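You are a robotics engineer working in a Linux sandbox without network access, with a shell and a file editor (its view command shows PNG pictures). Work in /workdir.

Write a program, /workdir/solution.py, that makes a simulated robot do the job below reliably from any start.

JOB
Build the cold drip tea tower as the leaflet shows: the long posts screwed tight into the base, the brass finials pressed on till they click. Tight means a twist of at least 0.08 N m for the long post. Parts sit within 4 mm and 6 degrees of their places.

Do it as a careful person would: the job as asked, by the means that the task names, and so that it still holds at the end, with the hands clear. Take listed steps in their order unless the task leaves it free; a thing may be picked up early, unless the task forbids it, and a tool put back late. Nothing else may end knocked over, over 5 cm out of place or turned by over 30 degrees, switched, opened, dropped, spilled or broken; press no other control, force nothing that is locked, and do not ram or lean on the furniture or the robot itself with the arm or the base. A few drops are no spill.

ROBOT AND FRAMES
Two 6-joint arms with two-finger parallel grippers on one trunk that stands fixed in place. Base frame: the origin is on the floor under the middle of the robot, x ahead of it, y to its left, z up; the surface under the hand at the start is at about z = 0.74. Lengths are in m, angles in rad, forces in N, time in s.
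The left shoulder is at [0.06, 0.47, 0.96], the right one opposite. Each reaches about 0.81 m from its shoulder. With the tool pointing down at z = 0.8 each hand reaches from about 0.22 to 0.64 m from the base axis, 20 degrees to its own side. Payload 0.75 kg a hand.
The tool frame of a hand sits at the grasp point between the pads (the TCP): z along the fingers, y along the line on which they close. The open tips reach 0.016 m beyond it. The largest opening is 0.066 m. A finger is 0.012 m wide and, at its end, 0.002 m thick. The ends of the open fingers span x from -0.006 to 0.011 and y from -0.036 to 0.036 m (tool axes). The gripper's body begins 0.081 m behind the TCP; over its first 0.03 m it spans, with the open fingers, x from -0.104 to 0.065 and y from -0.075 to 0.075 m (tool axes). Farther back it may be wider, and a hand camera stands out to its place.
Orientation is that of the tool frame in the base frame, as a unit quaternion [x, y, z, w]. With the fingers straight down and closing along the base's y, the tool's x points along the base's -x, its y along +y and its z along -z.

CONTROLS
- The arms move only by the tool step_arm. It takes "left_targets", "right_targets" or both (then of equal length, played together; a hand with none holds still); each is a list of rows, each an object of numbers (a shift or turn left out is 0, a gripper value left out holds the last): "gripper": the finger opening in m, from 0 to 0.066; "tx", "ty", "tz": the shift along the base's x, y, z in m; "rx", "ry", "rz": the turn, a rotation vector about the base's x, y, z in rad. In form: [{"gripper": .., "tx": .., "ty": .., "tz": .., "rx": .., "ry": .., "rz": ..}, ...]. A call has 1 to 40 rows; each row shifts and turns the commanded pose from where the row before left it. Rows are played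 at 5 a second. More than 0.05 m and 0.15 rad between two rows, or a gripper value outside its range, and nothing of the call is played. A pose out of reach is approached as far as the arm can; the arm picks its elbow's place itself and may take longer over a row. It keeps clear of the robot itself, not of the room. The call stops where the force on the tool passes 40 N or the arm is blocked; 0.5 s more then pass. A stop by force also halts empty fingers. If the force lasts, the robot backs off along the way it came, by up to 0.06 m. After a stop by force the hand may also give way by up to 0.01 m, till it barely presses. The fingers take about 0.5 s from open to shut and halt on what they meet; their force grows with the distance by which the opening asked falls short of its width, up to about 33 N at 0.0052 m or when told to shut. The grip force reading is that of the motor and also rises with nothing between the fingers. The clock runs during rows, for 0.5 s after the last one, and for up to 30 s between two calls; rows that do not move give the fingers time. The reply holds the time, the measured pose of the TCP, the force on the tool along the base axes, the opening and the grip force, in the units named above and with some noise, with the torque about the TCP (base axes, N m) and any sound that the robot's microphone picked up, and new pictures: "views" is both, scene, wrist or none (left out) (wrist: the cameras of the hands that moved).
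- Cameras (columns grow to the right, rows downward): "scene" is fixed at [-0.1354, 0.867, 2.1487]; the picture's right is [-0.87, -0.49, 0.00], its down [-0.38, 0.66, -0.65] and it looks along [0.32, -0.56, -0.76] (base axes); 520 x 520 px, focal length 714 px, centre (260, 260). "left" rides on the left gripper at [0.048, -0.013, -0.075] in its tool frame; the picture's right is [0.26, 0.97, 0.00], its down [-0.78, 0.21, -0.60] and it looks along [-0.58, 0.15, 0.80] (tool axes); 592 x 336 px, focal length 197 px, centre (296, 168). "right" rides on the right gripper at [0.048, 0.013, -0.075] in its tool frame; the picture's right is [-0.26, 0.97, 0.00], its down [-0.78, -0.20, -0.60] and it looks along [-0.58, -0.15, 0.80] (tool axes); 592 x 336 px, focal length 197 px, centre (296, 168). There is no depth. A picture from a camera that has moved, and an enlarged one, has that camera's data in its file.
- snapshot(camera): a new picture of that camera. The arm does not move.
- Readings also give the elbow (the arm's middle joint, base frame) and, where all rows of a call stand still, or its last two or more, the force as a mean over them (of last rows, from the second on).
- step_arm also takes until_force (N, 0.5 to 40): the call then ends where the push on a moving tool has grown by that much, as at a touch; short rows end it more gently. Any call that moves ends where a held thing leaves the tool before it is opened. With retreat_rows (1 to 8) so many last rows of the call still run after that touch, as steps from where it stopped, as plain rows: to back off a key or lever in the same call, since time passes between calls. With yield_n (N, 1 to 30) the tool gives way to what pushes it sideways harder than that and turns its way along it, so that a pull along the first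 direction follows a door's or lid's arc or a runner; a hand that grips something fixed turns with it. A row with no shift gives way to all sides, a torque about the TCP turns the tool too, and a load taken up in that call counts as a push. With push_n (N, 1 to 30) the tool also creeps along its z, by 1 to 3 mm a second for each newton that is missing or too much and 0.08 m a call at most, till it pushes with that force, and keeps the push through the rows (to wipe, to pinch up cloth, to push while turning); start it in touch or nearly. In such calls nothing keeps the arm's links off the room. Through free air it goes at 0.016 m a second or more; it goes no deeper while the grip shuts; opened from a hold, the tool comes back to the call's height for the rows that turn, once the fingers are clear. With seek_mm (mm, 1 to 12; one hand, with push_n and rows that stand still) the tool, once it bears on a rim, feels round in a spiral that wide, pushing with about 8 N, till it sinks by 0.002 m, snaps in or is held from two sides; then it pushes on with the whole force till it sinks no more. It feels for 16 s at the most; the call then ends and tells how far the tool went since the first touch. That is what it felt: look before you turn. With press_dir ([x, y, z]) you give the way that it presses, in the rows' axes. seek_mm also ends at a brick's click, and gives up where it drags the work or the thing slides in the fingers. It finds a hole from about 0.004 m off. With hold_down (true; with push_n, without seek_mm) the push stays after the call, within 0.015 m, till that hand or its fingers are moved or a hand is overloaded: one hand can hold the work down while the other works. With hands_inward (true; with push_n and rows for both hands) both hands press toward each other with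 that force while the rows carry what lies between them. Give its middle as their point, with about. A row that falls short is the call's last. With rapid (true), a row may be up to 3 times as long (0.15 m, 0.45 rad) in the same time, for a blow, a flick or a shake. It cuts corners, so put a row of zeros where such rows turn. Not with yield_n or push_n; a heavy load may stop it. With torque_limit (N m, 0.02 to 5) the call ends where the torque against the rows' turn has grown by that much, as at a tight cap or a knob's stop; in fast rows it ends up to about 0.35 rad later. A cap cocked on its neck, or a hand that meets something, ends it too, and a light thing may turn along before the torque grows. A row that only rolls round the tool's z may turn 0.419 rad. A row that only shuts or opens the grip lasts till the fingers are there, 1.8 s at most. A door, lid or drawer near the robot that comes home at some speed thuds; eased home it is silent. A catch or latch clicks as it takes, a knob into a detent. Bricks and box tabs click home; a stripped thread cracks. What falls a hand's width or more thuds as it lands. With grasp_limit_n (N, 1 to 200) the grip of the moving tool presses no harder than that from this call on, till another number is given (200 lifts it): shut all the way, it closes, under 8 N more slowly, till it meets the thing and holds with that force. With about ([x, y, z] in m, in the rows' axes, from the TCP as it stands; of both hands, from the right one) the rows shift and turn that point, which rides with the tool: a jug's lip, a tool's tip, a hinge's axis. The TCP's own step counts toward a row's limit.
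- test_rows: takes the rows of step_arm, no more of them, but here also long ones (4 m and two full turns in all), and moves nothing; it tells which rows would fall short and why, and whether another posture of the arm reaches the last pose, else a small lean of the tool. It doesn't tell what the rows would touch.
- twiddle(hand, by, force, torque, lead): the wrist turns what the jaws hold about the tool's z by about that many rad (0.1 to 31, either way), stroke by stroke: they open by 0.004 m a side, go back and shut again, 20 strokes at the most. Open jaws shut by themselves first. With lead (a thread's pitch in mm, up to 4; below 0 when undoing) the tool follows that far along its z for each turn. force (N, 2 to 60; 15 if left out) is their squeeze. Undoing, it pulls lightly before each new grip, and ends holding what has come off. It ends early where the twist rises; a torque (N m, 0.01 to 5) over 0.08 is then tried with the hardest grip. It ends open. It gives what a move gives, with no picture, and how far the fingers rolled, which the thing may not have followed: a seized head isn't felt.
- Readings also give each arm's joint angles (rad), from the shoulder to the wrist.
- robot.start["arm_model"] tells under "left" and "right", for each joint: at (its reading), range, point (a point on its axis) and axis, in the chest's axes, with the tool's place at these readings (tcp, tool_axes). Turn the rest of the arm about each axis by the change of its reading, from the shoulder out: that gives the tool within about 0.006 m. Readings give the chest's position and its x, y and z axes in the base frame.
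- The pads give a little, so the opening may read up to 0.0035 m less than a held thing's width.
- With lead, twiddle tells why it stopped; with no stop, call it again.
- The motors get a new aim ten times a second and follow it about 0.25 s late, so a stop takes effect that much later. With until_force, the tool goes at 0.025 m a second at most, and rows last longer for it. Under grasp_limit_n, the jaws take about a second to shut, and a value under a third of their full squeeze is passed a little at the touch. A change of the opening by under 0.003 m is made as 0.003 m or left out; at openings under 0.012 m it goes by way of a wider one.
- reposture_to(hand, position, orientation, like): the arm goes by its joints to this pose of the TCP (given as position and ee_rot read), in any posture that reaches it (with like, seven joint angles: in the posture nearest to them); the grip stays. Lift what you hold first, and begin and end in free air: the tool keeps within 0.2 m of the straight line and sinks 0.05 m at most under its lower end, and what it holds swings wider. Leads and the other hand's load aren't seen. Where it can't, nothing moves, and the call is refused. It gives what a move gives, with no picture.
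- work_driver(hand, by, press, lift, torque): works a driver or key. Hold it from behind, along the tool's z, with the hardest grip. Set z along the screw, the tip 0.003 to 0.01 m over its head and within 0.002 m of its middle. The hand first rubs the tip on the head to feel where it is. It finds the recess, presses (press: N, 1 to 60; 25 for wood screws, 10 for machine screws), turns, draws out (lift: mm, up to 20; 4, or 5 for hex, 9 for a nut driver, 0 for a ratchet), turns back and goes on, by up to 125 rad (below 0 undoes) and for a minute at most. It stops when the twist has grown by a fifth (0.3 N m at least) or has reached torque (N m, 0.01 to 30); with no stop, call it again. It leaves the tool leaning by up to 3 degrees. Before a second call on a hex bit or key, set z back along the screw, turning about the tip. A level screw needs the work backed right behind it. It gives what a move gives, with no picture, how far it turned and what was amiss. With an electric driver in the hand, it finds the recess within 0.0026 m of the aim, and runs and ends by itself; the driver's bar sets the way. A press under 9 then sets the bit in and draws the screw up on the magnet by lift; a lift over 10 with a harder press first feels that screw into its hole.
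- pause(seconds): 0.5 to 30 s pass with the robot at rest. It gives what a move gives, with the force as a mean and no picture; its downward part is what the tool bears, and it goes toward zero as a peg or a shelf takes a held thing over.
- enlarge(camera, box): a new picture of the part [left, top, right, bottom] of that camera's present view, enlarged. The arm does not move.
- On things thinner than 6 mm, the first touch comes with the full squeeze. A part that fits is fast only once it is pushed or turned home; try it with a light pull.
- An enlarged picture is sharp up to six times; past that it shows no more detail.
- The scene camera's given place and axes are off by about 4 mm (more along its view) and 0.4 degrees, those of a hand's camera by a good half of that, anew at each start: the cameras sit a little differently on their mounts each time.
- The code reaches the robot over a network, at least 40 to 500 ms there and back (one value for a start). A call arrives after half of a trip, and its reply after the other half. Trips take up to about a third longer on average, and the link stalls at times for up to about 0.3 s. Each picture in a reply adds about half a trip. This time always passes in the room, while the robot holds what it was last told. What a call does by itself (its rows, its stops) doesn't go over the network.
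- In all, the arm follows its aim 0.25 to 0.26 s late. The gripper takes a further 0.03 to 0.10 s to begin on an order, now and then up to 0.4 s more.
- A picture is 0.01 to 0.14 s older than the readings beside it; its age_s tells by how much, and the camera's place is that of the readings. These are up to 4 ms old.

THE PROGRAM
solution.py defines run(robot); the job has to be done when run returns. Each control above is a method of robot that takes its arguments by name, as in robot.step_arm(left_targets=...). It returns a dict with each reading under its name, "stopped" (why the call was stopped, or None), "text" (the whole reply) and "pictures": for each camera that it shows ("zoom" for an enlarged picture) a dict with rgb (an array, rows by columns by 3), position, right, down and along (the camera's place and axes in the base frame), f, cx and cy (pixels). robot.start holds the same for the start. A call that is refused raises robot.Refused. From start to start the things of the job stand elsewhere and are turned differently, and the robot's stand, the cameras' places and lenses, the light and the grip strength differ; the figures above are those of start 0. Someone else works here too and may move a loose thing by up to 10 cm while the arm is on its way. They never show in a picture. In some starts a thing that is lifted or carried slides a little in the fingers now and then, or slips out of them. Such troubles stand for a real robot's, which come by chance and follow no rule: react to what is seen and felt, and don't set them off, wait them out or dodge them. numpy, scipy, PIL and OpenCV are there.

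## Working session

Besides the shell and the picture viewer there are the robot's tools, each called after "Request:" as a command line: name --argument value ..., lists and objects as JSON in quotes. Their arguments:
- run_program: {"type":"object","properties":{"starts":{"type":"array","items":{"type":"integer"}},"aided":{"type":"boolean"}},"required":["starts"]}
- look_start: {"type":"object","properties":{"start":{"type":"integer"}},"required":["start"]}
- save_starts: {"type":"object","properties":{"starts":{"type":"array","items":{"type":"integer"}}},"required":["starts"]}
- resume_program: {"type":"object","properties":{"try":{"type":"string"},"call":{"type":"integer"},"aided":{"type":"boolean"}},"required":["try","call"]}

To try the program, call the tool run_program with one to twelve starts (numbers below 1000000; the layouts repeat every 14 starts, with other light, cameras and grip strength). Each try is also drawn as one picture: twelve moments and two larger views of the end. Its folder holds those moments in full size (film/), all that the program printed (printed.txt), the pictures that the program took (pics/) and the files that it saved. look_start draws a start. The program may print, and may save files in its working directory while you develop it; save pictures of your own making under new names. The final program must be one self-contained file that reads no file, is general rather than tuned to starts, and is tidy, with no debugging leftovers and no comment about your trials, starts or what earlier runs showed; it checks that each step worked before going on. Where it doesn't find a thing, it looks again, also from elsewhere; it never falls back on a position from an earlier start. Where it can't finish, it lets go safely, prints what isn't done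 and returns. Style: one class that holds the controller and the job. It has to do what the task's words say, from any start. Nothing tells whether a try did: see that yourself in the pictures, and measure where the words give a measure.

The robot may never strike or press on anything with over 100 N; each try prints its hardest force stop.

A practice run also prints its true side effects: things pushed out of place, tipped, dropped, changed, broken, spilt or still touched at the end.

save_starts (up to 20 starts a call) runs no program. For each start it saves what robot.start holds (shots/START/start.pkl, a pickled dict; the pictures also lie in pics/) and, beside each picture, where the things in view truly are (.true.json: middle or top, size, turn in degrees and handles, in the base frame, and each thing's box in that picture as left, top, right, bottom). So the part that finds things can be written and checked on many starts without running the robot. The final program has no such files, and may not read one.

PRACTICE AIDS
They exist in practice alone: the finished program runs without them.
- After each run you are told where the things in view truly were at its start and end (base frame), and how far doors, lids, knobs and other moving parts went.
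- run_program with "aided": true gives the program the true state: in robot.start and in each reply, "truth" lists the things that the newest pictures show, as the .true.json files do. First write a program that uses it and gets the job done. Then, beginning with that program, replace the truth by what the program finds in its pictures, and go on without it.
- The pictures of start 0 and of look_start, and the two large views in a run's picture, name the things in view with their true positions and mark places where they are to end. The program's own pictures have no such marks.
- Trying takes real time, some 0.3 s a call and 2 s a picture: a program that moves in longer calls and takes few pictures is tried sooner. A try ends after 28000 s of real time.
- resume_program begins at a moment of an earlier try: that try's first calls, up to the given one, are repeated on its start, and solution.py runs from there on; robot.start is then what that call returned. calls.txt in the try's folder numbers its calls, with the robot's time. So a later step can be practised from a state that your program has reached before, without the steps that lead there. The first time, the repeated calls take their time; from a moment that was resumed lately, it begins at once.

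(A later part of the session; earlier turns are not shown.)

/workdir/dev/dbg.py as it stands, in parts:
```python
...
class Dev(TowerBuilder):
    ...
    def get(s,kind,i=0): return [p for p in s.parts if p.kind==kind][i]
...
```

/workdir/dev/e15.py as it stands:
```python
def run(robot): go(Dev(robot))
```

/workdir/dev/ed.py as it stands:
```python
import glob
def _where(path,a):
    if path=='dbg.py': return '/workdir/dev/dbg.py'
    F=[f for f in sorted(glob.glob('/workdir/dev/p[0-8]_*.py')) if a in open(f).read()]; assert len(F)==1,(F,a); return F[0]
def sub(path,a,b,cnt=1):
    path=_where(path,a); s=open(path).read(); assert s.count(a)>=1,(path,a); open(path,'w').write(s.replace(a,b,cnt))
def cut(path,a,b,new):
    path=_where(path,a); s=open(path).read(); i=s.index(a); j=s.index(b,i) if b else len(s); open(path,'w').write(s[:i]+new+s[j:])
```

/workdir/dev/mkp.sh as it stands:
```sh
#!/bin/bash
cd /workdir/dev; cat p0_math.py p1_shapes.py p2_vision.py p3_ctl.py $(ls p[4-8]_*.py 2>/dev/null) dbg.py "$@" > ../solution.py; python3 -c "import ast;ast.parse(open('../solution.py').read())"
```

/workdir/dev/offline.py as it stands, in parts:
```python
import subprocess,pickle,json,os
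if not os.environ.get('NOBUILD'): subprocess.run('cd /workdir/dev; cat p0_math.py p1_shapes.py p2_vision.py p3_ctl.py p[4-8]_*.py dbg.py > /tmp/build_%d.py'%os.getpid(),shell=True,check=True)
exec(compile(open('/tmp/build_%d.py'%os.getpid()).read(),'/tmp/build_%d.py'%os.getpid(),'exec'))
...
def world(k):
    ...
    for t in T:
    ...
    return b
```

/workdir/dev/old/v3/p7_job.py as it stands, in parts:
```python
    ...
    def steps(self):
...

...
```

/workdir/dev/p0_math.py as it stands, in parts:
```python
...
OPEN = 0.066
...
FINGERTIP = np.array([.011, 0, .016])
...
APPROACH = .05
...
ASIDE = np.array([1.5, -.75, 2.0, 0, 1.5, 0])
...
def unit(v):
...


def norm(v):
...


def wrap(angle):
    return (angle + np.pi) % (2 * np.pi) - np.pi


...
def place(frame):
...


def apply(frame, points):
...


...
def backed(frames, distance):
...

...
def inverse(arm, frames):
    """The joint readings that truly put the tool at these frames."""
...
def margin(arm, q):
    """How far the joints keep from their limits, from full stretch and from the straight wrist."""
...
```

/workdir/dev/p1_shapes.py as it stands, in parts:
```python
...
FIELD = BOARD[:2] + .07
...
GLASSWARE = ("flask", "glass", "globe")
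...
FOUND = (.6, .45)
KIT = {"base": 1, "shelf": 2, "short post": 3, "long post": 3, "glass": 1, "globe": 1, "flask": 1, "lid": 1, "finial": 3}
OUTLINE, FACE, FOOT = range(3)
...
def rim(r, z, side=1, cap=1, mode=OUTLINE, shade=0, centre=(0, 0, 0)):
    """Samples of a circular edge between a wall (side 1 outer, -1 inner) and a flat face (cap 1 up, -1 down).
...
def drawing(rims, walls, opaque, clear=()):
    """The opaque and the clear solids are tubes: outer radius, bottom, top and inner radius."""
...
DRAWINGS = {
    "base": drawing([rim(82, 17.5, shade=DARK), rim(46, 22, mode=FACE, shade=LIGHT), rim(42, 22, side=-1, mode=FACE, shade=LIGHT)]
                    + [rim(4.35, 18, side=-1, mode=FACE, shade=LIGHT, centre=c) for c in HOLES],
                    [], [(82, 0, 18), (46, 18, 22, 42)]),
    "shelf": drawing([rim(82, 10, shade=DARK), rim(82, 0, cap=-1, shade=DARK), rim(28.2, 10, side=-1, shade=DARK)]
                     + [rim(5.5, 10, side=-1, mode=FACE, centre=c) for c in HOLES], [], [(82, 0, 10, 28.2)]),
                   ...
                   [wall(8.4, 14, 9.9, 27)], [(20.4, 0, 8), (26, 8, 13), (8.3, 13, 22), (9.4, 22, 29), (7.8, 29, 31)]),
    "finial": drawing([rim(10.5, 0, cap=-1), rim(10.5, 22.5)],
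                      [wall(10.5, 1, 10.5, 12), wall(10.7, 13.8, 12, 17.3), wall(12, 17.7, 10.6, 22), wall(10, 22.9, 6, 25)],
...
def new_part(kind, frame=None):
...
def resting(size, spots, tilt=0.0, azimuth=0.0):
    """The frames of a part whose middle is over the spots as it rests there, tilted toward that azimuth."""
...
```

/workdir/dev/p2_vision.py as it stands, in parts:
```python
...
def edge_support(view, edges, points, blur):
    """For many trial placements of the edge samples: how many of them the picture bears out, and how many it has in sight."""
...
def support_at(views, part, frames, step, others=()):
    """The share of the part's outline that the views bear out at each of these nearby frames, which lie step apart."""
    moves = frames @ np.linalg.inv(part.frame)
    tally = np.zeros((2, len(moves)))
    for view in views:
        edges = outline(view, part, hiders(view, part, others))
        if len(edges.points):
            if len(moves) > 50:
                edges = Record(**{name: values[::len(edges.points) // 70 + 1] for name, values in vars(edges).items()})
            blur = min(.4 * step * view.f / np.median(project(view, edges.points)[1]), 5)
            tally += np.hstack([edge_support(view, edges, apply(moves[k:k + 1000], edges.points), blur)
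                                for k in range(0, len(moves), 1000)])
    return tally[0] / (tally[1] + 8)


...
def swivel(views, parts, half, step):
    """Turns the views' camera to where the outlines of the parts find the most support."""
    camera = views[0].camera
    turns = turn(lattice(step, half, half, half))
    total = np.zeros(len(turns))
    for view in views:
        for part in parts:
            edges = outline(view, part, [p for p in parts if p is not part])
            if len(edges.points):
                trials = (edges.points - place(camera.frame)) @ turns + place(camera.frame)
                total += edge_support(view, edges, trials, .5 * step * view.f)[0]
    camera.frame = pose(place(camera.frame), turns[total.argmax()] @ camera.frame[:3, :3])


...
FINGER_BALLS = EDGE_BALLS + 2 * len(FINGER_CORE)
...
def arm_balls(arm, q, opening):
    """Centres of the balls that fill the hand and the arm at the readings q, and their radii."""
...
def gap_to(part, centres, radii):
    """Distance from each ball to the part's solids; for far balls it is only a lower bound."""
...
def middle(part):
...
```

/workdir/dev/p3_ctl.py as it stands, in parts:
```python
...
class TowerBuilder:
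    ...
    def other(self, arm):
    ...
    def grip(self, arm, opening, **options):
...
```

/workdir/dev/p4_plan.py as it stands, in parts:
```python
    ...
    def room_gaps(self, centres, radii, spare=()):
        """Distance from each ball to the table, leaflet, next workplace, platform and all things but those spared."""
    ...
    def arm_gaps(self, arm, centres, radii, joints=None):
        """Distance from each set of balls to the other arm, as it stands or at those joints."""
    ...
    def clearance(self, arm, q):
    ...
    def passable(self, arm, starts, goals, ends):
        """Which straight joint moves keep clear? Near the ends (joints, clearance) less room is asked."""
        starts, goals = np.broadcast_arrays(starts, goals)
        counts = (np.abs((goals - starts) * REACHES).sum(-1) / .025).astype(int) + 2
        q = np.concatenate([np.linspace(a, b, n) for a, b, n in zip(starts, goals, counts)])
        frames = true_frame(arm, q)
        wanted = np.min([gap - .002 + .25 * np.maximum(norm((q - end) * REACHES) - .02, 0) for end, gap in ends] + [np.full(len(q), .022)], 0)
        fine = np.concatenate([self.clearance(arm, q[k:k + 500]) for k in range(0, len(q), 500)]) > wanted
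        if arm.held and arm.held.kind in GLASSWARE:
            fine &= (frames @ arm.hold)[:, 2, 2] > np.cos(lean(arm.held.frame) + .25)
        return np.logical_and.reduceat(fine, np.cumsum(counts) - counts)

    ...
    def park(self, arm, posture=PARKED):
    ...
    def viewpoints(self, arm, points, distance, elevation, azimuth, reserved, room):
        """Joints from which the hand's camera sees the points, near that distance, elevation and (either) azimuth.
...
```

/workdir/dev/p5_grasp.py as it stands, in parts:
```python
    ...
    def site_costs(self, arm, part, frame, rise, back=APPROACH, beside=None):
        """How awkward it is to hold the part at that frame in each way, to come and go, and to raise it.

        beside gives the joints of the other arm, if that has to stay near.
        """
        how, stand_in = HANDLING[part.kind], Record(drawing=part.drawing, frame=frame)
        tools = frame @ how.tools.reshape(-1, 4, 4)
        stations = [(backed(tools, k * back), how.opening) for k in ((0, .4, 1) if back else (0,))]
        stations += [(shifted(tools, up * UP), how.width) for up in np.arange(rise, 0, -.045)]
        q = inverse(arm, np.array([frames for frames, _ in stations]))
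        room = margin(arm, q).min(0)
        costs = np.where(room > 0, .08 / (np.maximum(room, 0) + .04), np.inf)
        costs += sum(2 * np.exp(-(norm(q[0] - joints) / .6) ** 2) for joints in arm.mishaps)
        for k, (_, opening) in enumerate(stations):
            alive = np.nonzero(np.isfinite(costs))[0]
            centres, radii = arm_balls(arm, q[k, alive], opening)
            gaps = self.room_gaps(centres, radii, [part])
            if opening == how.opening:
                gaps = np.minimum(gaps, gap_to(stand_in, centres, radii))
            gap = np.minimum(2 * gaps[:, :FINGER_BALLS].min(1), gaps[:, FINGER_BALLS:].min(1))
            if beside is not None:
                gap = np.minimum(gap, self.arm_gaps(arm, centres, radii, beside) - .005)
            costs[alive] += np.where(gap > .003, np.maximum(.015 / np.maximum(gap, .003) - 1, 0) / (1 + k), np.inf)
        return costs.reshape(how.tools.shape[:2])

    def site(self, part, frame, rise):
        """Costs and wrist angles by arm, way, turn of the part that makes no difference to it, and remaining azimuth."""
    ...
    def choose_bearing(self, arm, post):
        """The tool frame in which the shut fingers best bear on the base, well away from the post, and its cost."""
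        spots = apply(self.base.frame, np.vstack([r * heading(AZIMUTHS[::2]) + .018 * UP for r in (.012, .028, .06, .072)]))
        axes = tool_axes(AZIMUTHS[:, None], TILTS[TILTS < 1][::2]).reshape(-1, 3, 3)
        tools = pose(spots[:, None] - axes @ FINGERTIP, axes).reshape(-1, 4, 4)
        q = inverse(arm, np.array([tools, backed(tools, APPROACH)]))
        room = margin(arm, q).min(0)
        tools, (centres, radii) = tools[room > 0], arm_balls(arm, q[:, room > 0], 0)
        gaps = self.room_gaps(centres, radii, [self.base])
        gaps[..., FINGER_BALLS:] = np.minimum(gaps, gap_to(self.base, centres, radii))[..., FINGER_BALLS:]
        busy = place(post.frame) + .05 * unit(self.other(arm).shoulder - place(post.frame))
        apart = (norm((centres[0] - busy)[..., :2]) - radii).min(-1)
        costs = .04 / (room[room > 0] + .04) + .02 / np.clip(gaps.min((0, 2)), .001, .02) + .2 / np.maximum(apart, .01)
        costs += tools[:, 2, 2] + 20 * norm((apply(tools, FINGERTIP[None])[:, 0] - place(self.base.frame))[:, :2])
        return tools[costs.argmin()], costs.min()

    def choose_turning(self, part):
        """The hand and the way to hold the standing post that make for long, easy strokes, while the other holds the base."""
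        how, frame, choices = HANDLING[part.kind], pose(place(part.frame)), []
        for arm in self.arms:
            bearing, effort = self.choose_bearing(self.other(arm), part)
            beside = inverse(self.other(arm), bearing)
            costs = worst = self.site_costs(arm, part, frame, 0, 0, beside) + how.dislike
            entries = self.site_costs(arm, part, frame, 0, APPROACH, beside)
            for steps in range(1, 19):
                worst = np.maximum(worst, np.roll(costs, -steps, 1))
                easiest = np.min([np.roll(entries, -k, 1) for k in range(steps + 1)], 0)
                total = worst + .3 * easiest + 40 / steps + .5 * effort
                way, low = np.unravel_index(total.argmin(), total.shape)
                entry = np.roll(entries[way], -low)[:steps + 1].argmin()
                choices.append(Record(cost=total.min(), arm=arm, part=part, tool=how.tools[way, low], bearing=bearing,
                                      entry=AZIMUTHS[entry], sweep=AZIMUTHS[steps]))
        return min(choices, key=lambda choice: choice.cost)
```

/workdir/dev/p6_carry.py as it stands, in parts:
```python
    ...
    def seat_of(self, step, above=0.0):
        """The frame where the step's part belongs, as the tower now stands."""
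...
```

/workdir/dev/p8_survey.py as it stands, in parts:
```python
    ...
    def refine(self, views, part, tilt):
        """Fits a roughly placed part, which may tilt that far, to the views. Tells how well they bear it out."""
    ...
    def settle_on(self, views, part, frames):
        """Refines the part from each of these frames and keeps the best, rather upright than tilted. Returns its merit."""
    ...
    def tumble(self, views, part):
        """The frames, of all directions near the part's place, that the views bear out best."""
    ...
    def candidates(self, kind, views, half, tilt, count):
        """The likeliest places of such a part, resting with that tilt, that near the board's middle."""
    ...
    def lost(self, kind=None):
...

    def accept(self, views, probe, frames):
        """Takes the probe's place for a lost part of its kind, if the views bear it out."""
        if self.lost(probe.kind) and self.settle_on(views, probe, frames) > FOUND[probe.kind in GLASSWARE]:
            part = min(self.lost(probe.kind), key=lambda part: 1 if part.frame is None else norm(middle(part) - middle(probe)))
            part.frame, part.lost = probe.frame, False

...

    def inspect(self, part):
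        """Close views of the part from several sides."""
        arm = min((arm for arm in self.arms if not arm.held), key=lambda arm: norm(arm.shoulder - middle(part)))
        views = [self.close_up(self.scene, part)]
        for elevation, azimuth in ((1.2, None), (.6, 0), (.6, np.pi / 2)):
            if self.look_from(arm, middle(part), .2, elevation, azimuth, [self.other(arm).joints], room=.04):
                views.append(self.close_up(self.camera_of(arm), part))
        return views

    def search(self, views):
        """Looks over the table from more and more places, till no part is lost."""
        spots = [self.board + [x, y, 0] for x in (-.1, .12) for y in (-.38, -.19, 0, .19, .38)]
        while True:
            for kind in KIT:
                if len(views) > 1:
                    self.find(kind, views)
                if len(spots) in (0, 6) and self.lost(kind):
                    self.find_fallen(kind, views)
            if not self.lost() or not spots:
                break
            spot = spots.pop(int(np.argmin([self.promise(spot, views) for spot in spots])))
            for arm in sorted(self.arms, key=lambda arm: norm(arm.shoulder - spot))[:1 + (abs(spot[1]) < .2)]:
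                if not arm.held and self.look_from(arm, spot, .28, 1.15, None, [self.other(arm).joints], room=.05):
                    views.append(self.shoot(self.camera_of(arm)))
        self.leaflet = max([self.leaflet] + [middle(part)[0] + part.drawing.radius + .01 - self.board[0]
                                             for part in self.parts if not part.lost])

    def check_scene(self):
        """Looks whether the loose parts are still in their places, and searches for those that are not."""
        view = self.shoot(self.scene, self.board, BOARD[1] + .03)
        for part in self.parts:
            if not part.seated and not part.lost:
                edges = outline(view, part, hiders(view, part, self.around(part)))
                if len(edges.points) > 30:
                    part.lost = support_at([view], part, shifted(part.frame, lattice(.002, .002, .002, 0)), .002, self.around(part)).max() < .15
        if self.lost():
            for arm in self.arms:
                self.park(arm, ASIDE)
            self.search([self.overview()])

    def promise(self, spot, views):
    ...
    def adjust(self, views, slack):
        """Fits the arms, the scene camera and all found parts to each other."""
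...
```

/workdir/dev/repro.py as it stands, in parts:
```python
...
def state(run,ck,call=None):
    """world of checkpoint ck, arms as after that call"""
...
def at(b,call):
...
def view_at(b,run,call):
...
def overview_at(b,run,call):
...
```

View /tmp/m.png

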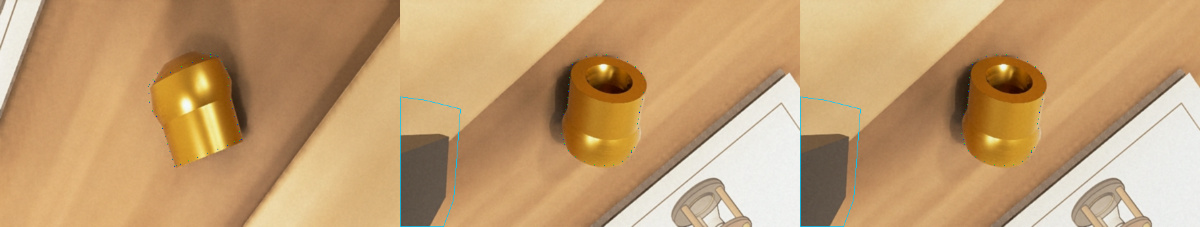

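```bash
cd /workdir/dev && cat > t_a.py <<'E'
exec(open('/workdir/dev/repro.py').read())
import tracemalloc
np.set_printoptions(precision=1)
run='027_start37'; b=state(run,160)
close=[view_at(b,run,c) for c in (76,79,82,83)]
D=DRAWINGS['finial']; base=D.rims.copy()
pr=new_part('finial',resting(D,np.array([.704,.204,.74]),np.pi/2,2.)); b.settle_on(close,pr,[pr.frame]+b.tumble(close,pr))
for r in (0,5.2,5.6,6,6.4,6.8):
    D.rims=np.vstack([base,rim(r,0,side=-1,cap=-1,mode=FACE)]) if r else base
    print(r,b.refine(close,Record(**vars(pr)),.1))
print('rss',resource.getrusage(0).ru_maxrss/1024)
tracemalloc.start()
def peak(name,f):
    tracemalloc.reset_peak(); c=tracemalloc.get_traced_memory()[0]; r=f(); print(name,'%.0f'%((tracemalloc.get_traced_memory()[1]-c)/1e6),'kept %.0f'%((tracemalloc.get_traced_memory()[0]-c)/1e6)); return r
views=peak('views',lambda:[overview_at(b,run,7)]+[view_at(b,run,c) for c in (14,17,20,23,26,29,32,35,40,43,46,49,52,55,58,61)])
peak('cand',lambda:b.candidates('finial',views,FIELD,0,4))
peak('cand lying',lambda:b.candidates('finial',views,FIELD,1.57,4))
peak('adjust',lambda:b.adjust(views,.004))
peak('swivel',lambda:swivel([views[3]],b.parts[:3],.14,.02))
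at(b,160)
for k in ('long post','shelf','flask'):
    p=b.get(k); peak('site '+k,lambda:b.site(p,p.frame,.17))
step=b.steps[0]; p=b.get('long post'); p.frame=b.seat_of(step); p.seated=True; step.part=p
peak('bearing',lambda:b.choose_bearing(b.left,p))
peak('turning',lambda:b.choose_turning(p))
peak('viewpoints',lambda:b.viewpoints(b.left,middle(p)[None],.2,.5,None,[],.025))
E
python3 t_a.py
```

```text
0 0.8156424581005587
5.2 0.7647058823529411
5.6 0.7601809954751131
6 0.7692307692307693
6.4 0.8190045248868778
6.8 0.8371040723981901
rss 142.9453125
views 58 kept 55
cand 102 kept 54
cand lying 85 kept 7
adjust 108 kept 0
swivel 154 kept 0
site long post 43 kept 0
site shelf 58 kept 0
site flask 68 kept 0
bearing 283 kept 1
turning 283 kept 0
viewpoints 7 kept 0
```

```bash
cd /workdir/dev && free -m && cat > /tmp/e.py <<'E'
import sys; sys.path.insert(0,'/workdir/dev')
from ed import *
sub('','''def wrap(angle):''','''def in_batches(function, items, size=400):
    return np.concatenate([function(items[k:k + size]) for k in range(0, max(len(items), 1), size)], -1)


def wrap(angle):''')
sub('',"fine = np.concatenate([self.clearance(arm, q[k:k + 500]) for k in range(0, len(q), 500)]) > wanted","fine = in_batches(lambda some: self.clearance(arm, some), q) > wanted")
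sub('','''            tally += np.hstack([edge_support(view, edges, apply(moves[k:k + 1000], edges.points), blur)
                                for k in range(0, len(moves), 1000)])''','''            tally += in_batches(lambda some: edge_support(view, edges, apply(some, edges.points), blur), moves)''')
sub('','''                trials = (edges.points - place(camera.frame)) @ turns + place(camera.frame)
                total += edge_support(view, edges, trials, .5 * step * view.f)[0]''','''                rays, eye = edges.points - place(camera.frame), place(camera.frame)
                total += in_batches(lambda some: edge_support(view, edges, rays @ some + eye, .5 * step * view.f)[0], turns)''')
cut('','        for k, (_, opening) in enumerate(stations):','        return costs.reshape(how.tools','''
        def gaps_at(joints, opening):
            centres, radii = arm_balls(arm, joints, opening)
            gaps = self.room_gaps(centres, radii, [part])
            if opening == how.opening:
                gaps = np.minimum(gaps, gap_to(stand_in, centres, radii))
            gap = np.minimum(2 * gaps[:, :FINGER_BALLS].min(1), gaps[:, FINGER_BALLS:].min(1))
            return gap if beside is None else np.minimum(gap, self.arm_gaps(arm, centres, radii, beside) - .005)

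        for k, (_, opening) in enumerate(stations):
            alive = np.isfinite(costs)
            gap = in_batches(lambda some: gaps_at(some, opening), q[k, alive])
            costs[alive] += np.where(gap > .003, np.maximum(.015 / np.maximum(gap, .003) - 1, 0) / (1 + k), np.inf)
''')
cut('','        q = inverse(arm, np.array([tools, backed(tools, APPROACH)]))','    def choose_turning','''        busy = place(post.frame) + .05 * unit(self.other(arm).shoulder - place(post.frame))

        def joints(some):
            return inverse(arm, np.array([some, backed(some, APPROACH)]))

        def costs_of(some):
            centres, radii = arm_balls(arm, joints(some), 0)
            gaps = self.room_gaps(centres, radii, [self.base])
            gaps[..., FINGER_BALLS:] = np.minimum(gaps, gap_to(self.base, centres, radii))[..., FINGER_BALLS:]
            apart = (norm((centres[0] - busy)[..., :2]) - radii).min(-1)
            return .02 / np.clip(gaps.min((0, 2)), .001, .02) + .2 / np.maximum(apart, .01)

        room = margin(arm, joints(tools)).min(0)
        tools, room = tools[room > 0], room[room > 0]
        costs = .04 / (room + .04) + in_batches(costs_of, tools) + tools[:, 2, 2]
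        costs += 20 * norm((apply(tools, FINGERTIP[None])[:, 0] - place(self.base.frame))[:, :2])
        return tools[costs.argmin()], costs.min()

''')
sub('',"drawing([rim(10.5, 0, cap=-1), rim(10.5, 22.5)],","drawing([rim(10.5, 0, cap=-1), rim(6.7, 0, side=-1, cap=-1, mode=FACE), rim(10.5, 22.5)],")
# search
cut('','    def accept(self','    def inspect(self','''    def accept(self, views, probe, frames, leniency=0.0):
        """Takes the probe's place for a lost part of its kind, if the views bear it out."""
        if self.lost(probe.kind) and self.settle_on(views, probe, frames) > FOUND[probe.kind in GLASSWARE] - leniency:
            part = min(self.lost(probe.kind), key=lambda part: 1 if part.frame is None else norm(middle(part) - middle(probe)))
            part.frame, part.lost = probe.frame, False

    def find(self, kind, views, half=FIELD):
        """Searches the views for the lost parts of that kind, as they usually stand."""
        if self.lost(kind):
            probes = self.candidates(kind, views, half, 0, len(self.lost(kind)) + 3)
            for probe in sorted(probes, key=lambda probe: -self.settle_on(views, Record(**vars(probe)), [probe.frame])):
                self.accept(views, probe, [probe.frame])

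    def find_fallen(self, kind, views, tried):
        """Searches the views for lost parts that lie in any way, and takes a close look at what may be one."""
        probes = [probe for tilt in (0, np.pi / 2) for probe in self.candidates(kind, views, FIELD, tilt, 4)]
        merits = [self.settle_on(views, probe, [probe.frame] + self.tumble(views, probe)) for probe in probes]
        limit = len(tried) + 3
        for k in np.argsort(merits)[::-1]:
            probe = probes[k]
            if self.lost(kind) and merits[k] > .25 and len(tried) < limit and all(norm(middle(probe) - spot) > .02 for spot in tried):
                tried.append(middle(probe))
                close = self.inspect(probe)
                self.accept(close, probe, [probe.frame] + self.tumble(close, probe), leniency=.05)

''')
sub('','''        spots = [self.board + [x, y, 0] for x in (-.1, .12) for y in (-.38, -.19, 0, .19, .38)]
''','''        spots = [self.board + [x, y, 0] for x in (-.1, .12) for y in (-.38, -.19, 0, .19, .38)]
        tried = {kind: [] for kind in KIT}
''')
sub('','''                if len(spots) in (0, 6) and self.lost(kind):
                    self.find_fallen(kind, views)''','''                if len(spots) in (0, 4, 8) and self.lost(kind):
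                    self.find_fallen(kind, views, tried[kind])''')
sub('','''                self.park(arm, ASIDE)
''','''                self.park(arm, ASIDE)
                self.grip(arm, OPEN)
''')
E
python3 /tmp/e.py; python3 t_a.py | tail -12
```

```text
               total        used        free      shared  buff/cache   available
Mem:            3984         335        3483          13         404        3649
Swap:              0           0           0
rss 142.86328125
views 58 kept 55
cand 101 kept 54
cand lying 85 kept 13
adjust 108 kept 0
swivel 20 kept 0
site long post 43 kept 0
site shelf 58 kept 0
site flask 43 kept 0
bearing 37 kept 1
turning 37 kept 0
viewpoints 7 kept 0
```

```bash
cd /workdir/dev && cat t_grasp.py | head -30; (timeout 500 python3 t_grasp.py 2 11 2>&1 | cut -c1-200 | tail -50) 
```

```text
exec(open('/workdir/dev/offline.py').read())
import sys
for k in map(int,sys.argv[1:]):
    b=world(k); print('== start',k,place(b.base.frame)*1e3)
    for step in b.steps:
        t=time.process_time()
        if not [p for p in b.parts if p.kind==step.kind and not p.seated]: print(step.kind,'none known'); continue
        out='%-10s'%step.kind; cost=0
        for _ in range(6):
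            try: g=b.plan(step)
            except Setback as e: out+=' '+str(e); x=[p for p in b.loose() if p.kind==step.kind][0]; out+=' pick %.1f put %.1f'%(b.site(x,x.frame,LIFT).costs.min(),b.site(x,b.seat_of(step),HANDLING[x.kind].rise).costs.min()); cost=99; break
            x=g.part; cost=max(cost,g.cost); T=x.frame@g.tool; T2=g.goal@g.spin@g.tool
            out+=' %s %s c%.1f tilt %.2f>%.2f az %.0f>%.0f'%('' if x.kind==step.kind else x.kind,g.arm.name[0],g.cost,np.arccos(-T[2,2]),np.arccos(-T2[2,2]),*[np.degrees(np.arctan2(M[1,2],M[0,2])) for M in (T,T2)])+(' ROLL' if T[2,0]>0 else '')
            if g.final: break
            x.frame=g.goal; out+=' via %s'%(place(g.goal)[:2]*1e3)
        if x.kind=='shelf': b.fixtures.append(new_part("stand", pose(b.surface(place(x.frame)))))
        x.frame=b.seat_of(step); x.seated=True; step.part=x
        if step.kind=='long post':
            w=b.choose_turning(x); out+=' | turn %s c%.1f sweep %.0f tilt %.2f h %.0f'%(w.arm.name[0],w.cost,np.degrees(w.sweep),np.arccos(-w.tool[2,2]),w.tool[2,3]*1e3)+' bear %s tilt %.2f'%((place(w.bearing)-place(x.frame))*1e3,np.arccos(-w.bearing[2,2]))
        if cost>3.5 or len(sys.argv)==2 or step.kind=='long post': print(out,'cpu %.1f'%(time.process_time()-t))
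== start 2 [485.  10. 750.]
long post  lid r c10.5 tilt 0.80>0.80 az 20>-30 via [345. -70.]  r c0.5 tilt 0.80>0.80 az 60>60 | turn l c10.4 sweep 70 tilt 0.56 h 75 bear [-137.2  -25.9   23. ] tilt 0.80 cpu 18.3
long post   r c0.4 tilt 0.72>0.72 az 60>70 | turn l c4.8 sweep 140 tilt 0.64 h 75 bear [ 43.6 -65.   23. ] tilt 0.80 cpu 6.7
long post   r c0.4 tilt 0.72>0.72 az 60>90 | turn r c4.3 sweep 160 tilt 0.56 h 75 bear [ 62.3 112.9  23. ] tilt 0.80 cpu 4.0
flask       l c6.3 tilt 0.72>0.72 az -70>-60 via [585. 170.]  l c2.1 tilt 0.48>0.48 az -20>-40 cpu 7.1
Traceback (most recent call last):
  File "/workdir/dev/t_grasp.py", line 16, in <module>
    if x.kind=='shelf': b.fixtures.append(new_part("stand", pose(b.surface(place(x.frame)))))
                                          ~~~~~~~~^^^^^^^^^^^^^^^^^^^^^^^^^^^^^^^^^^^^^^^^^^
  File "/tmp/build_5168.py", line 365, in new_part
    return Record(kind=kind, drawing=DRAWINGS[kind], frame=frame, lost=frame is None, seated=False, seen=0, match=0.0,
                                     ~~~~~~~~^^^^^^
KeyError: 'stand'
```

```bash
cd /workdir/dev && sed -i "s|        if x.kind=='shelf': b.fixtures.append.*|        b.fixtures+=[new_part(k,shifted(m,b.surface(place(x.frame)))) for k,m in x.bearers]; x.bearers=[]|" t_grasp.py; (timeout 570 python3 t_grasp.py 0 2 4 6 8 10 12 > /tmp/g0.txt 2>&1 &  timeout 570 python3 t_grasp.py 1 3 5 7 9 11 13 > /tmp/g1.txt 2>&1; wait); cat /tmp/g0.txt /tmp/g1.txt | grep -v "^long post   [rl]" | cut -c1-200
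```

```text
== start 0 [435. -90. 750.]
lid         l c3.9 tilt 1.05>1.05 az -10>-40 cpu 0.3
== start 2 [485.  10. 750.]
long post  lid r c10.5 tilt 0.80>0.80 az 20>-30 via [345. -70.]  r c0.5 tilt 0.80>0.80 az 60>60 | turn l c10.4 sweep 70 tilt 0.56 h 75 bear [-137.2  -25.9   23. ] tilt 0.80 cpu 19.4
flask       l c6.3 tilt 0.72>0.72 az -70>-60 via [585. 170.]  l c2.1 tilt 0.48>0.48 az -20>-40 cpu 7.5
== start 4 [485. -90. 750.]
lid         l c4.9 tilt 1.05>1.05 az -70>-50 cpu 0.3
== start 6 [435.  10. 750.]
== start 8 [485.  60. 750.]
long post  lid l c9.9 tilt 0.88>0.88 az -50>-120 via [345. 140.]  r c1.4 tilt 0.80>0.80 az -10>40 | turn l c12.8 sweep 50 tilt 0.32 h 112 bear [-120.9  -47.    23.4] tilt 0.64 cpu 18.1
== start 10 [435. -90. 750.]
== start 12 [485.  60. 750.]
flask       r c4.9 tilt 0.08>0.32 az -90>-20 via [ 345. -100.]  l c1.2 tilt 0.32>0.32 az -60>-40 cpu 6.9
== start 1 [435.  10. 750.]
lid none known
== start 3 [485.  10. 750.]
long post  lid r c10.5 tilt 0.80>0.80 az 20>-50 via [ 345. -270.]  r c0.5 tilt 0.80>0.80 az 60>60 | turn r c11.2 sweep 50 tilt 0.88 h 75 bear [-102.7   66.1   23. ] tilt 0.80 cpu 19.3
== start 5 [485.  60. 750.]
== start 7 [485.  60. 750.]
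long post  lid l c10.0 tilt 0.80>0.80 az -30>80 via [405. 420.]  r c1.4 tilt 0.80>0.80 az -10>40 | turn r c14.5 sweep 40 tilt 0.96 h 74 bear [-97.3  55.5  23. ] tilt 0.80 cpu 18.6
== start 9 [485.  60. 750.]
flask       l c3.6 tilt 0.48>0.48 az -70>-40 cpu 1.2
finial      l c9.4 tilt 0.61>0.56 az -22>-60 via [338.5 -68.7]  r c0.9 tilt 0.69>0.88 az 120>20 ROLL cpu 9.6
== start 11 [435.  10. 750.]
long post  lid r c9.1 tilt 0.64>0.64 az 20>-30 via [ 455. -350.]  r c0.4 tilt 0.72>0.72 az 70>70 | turn r c9.4 sweep 60 tilt 0.80 h 75 bear [-92.6  57.8  22.2] tilt 0.96 cpu 23.7
finial      l c9.2 tilt 0.61>0.32 az -0>-90 ROLL via [295. -97.]  r c1.3 tilt 0.69>0.88 az 90>70 ROLL cpu 35.4
== start 13 [435.  10. 750.]
```

```bash
cd /workdir && cat dev/memmon.sh; bash dev/mkp.sh e15.py; (nohup bash -c 'for i in $(seq 1 600); do echo $(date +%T) $(free -m | awk "/Mem/{print \$3}"); sleep 10; done' > /tmp/mem.txt 2>&1 &)
```

```text
#!/bin/bash
while true; do echo "$(date +%T) $(free -m | awk '/Mem/{print $3,$7}') | $(ps -eo rss,pcpu,comm --sort=-rss | awk '/python/{printf "%d/%d ",$1/1024,$2}')" >> /tmp/mem.txt; sleep 20; done
```

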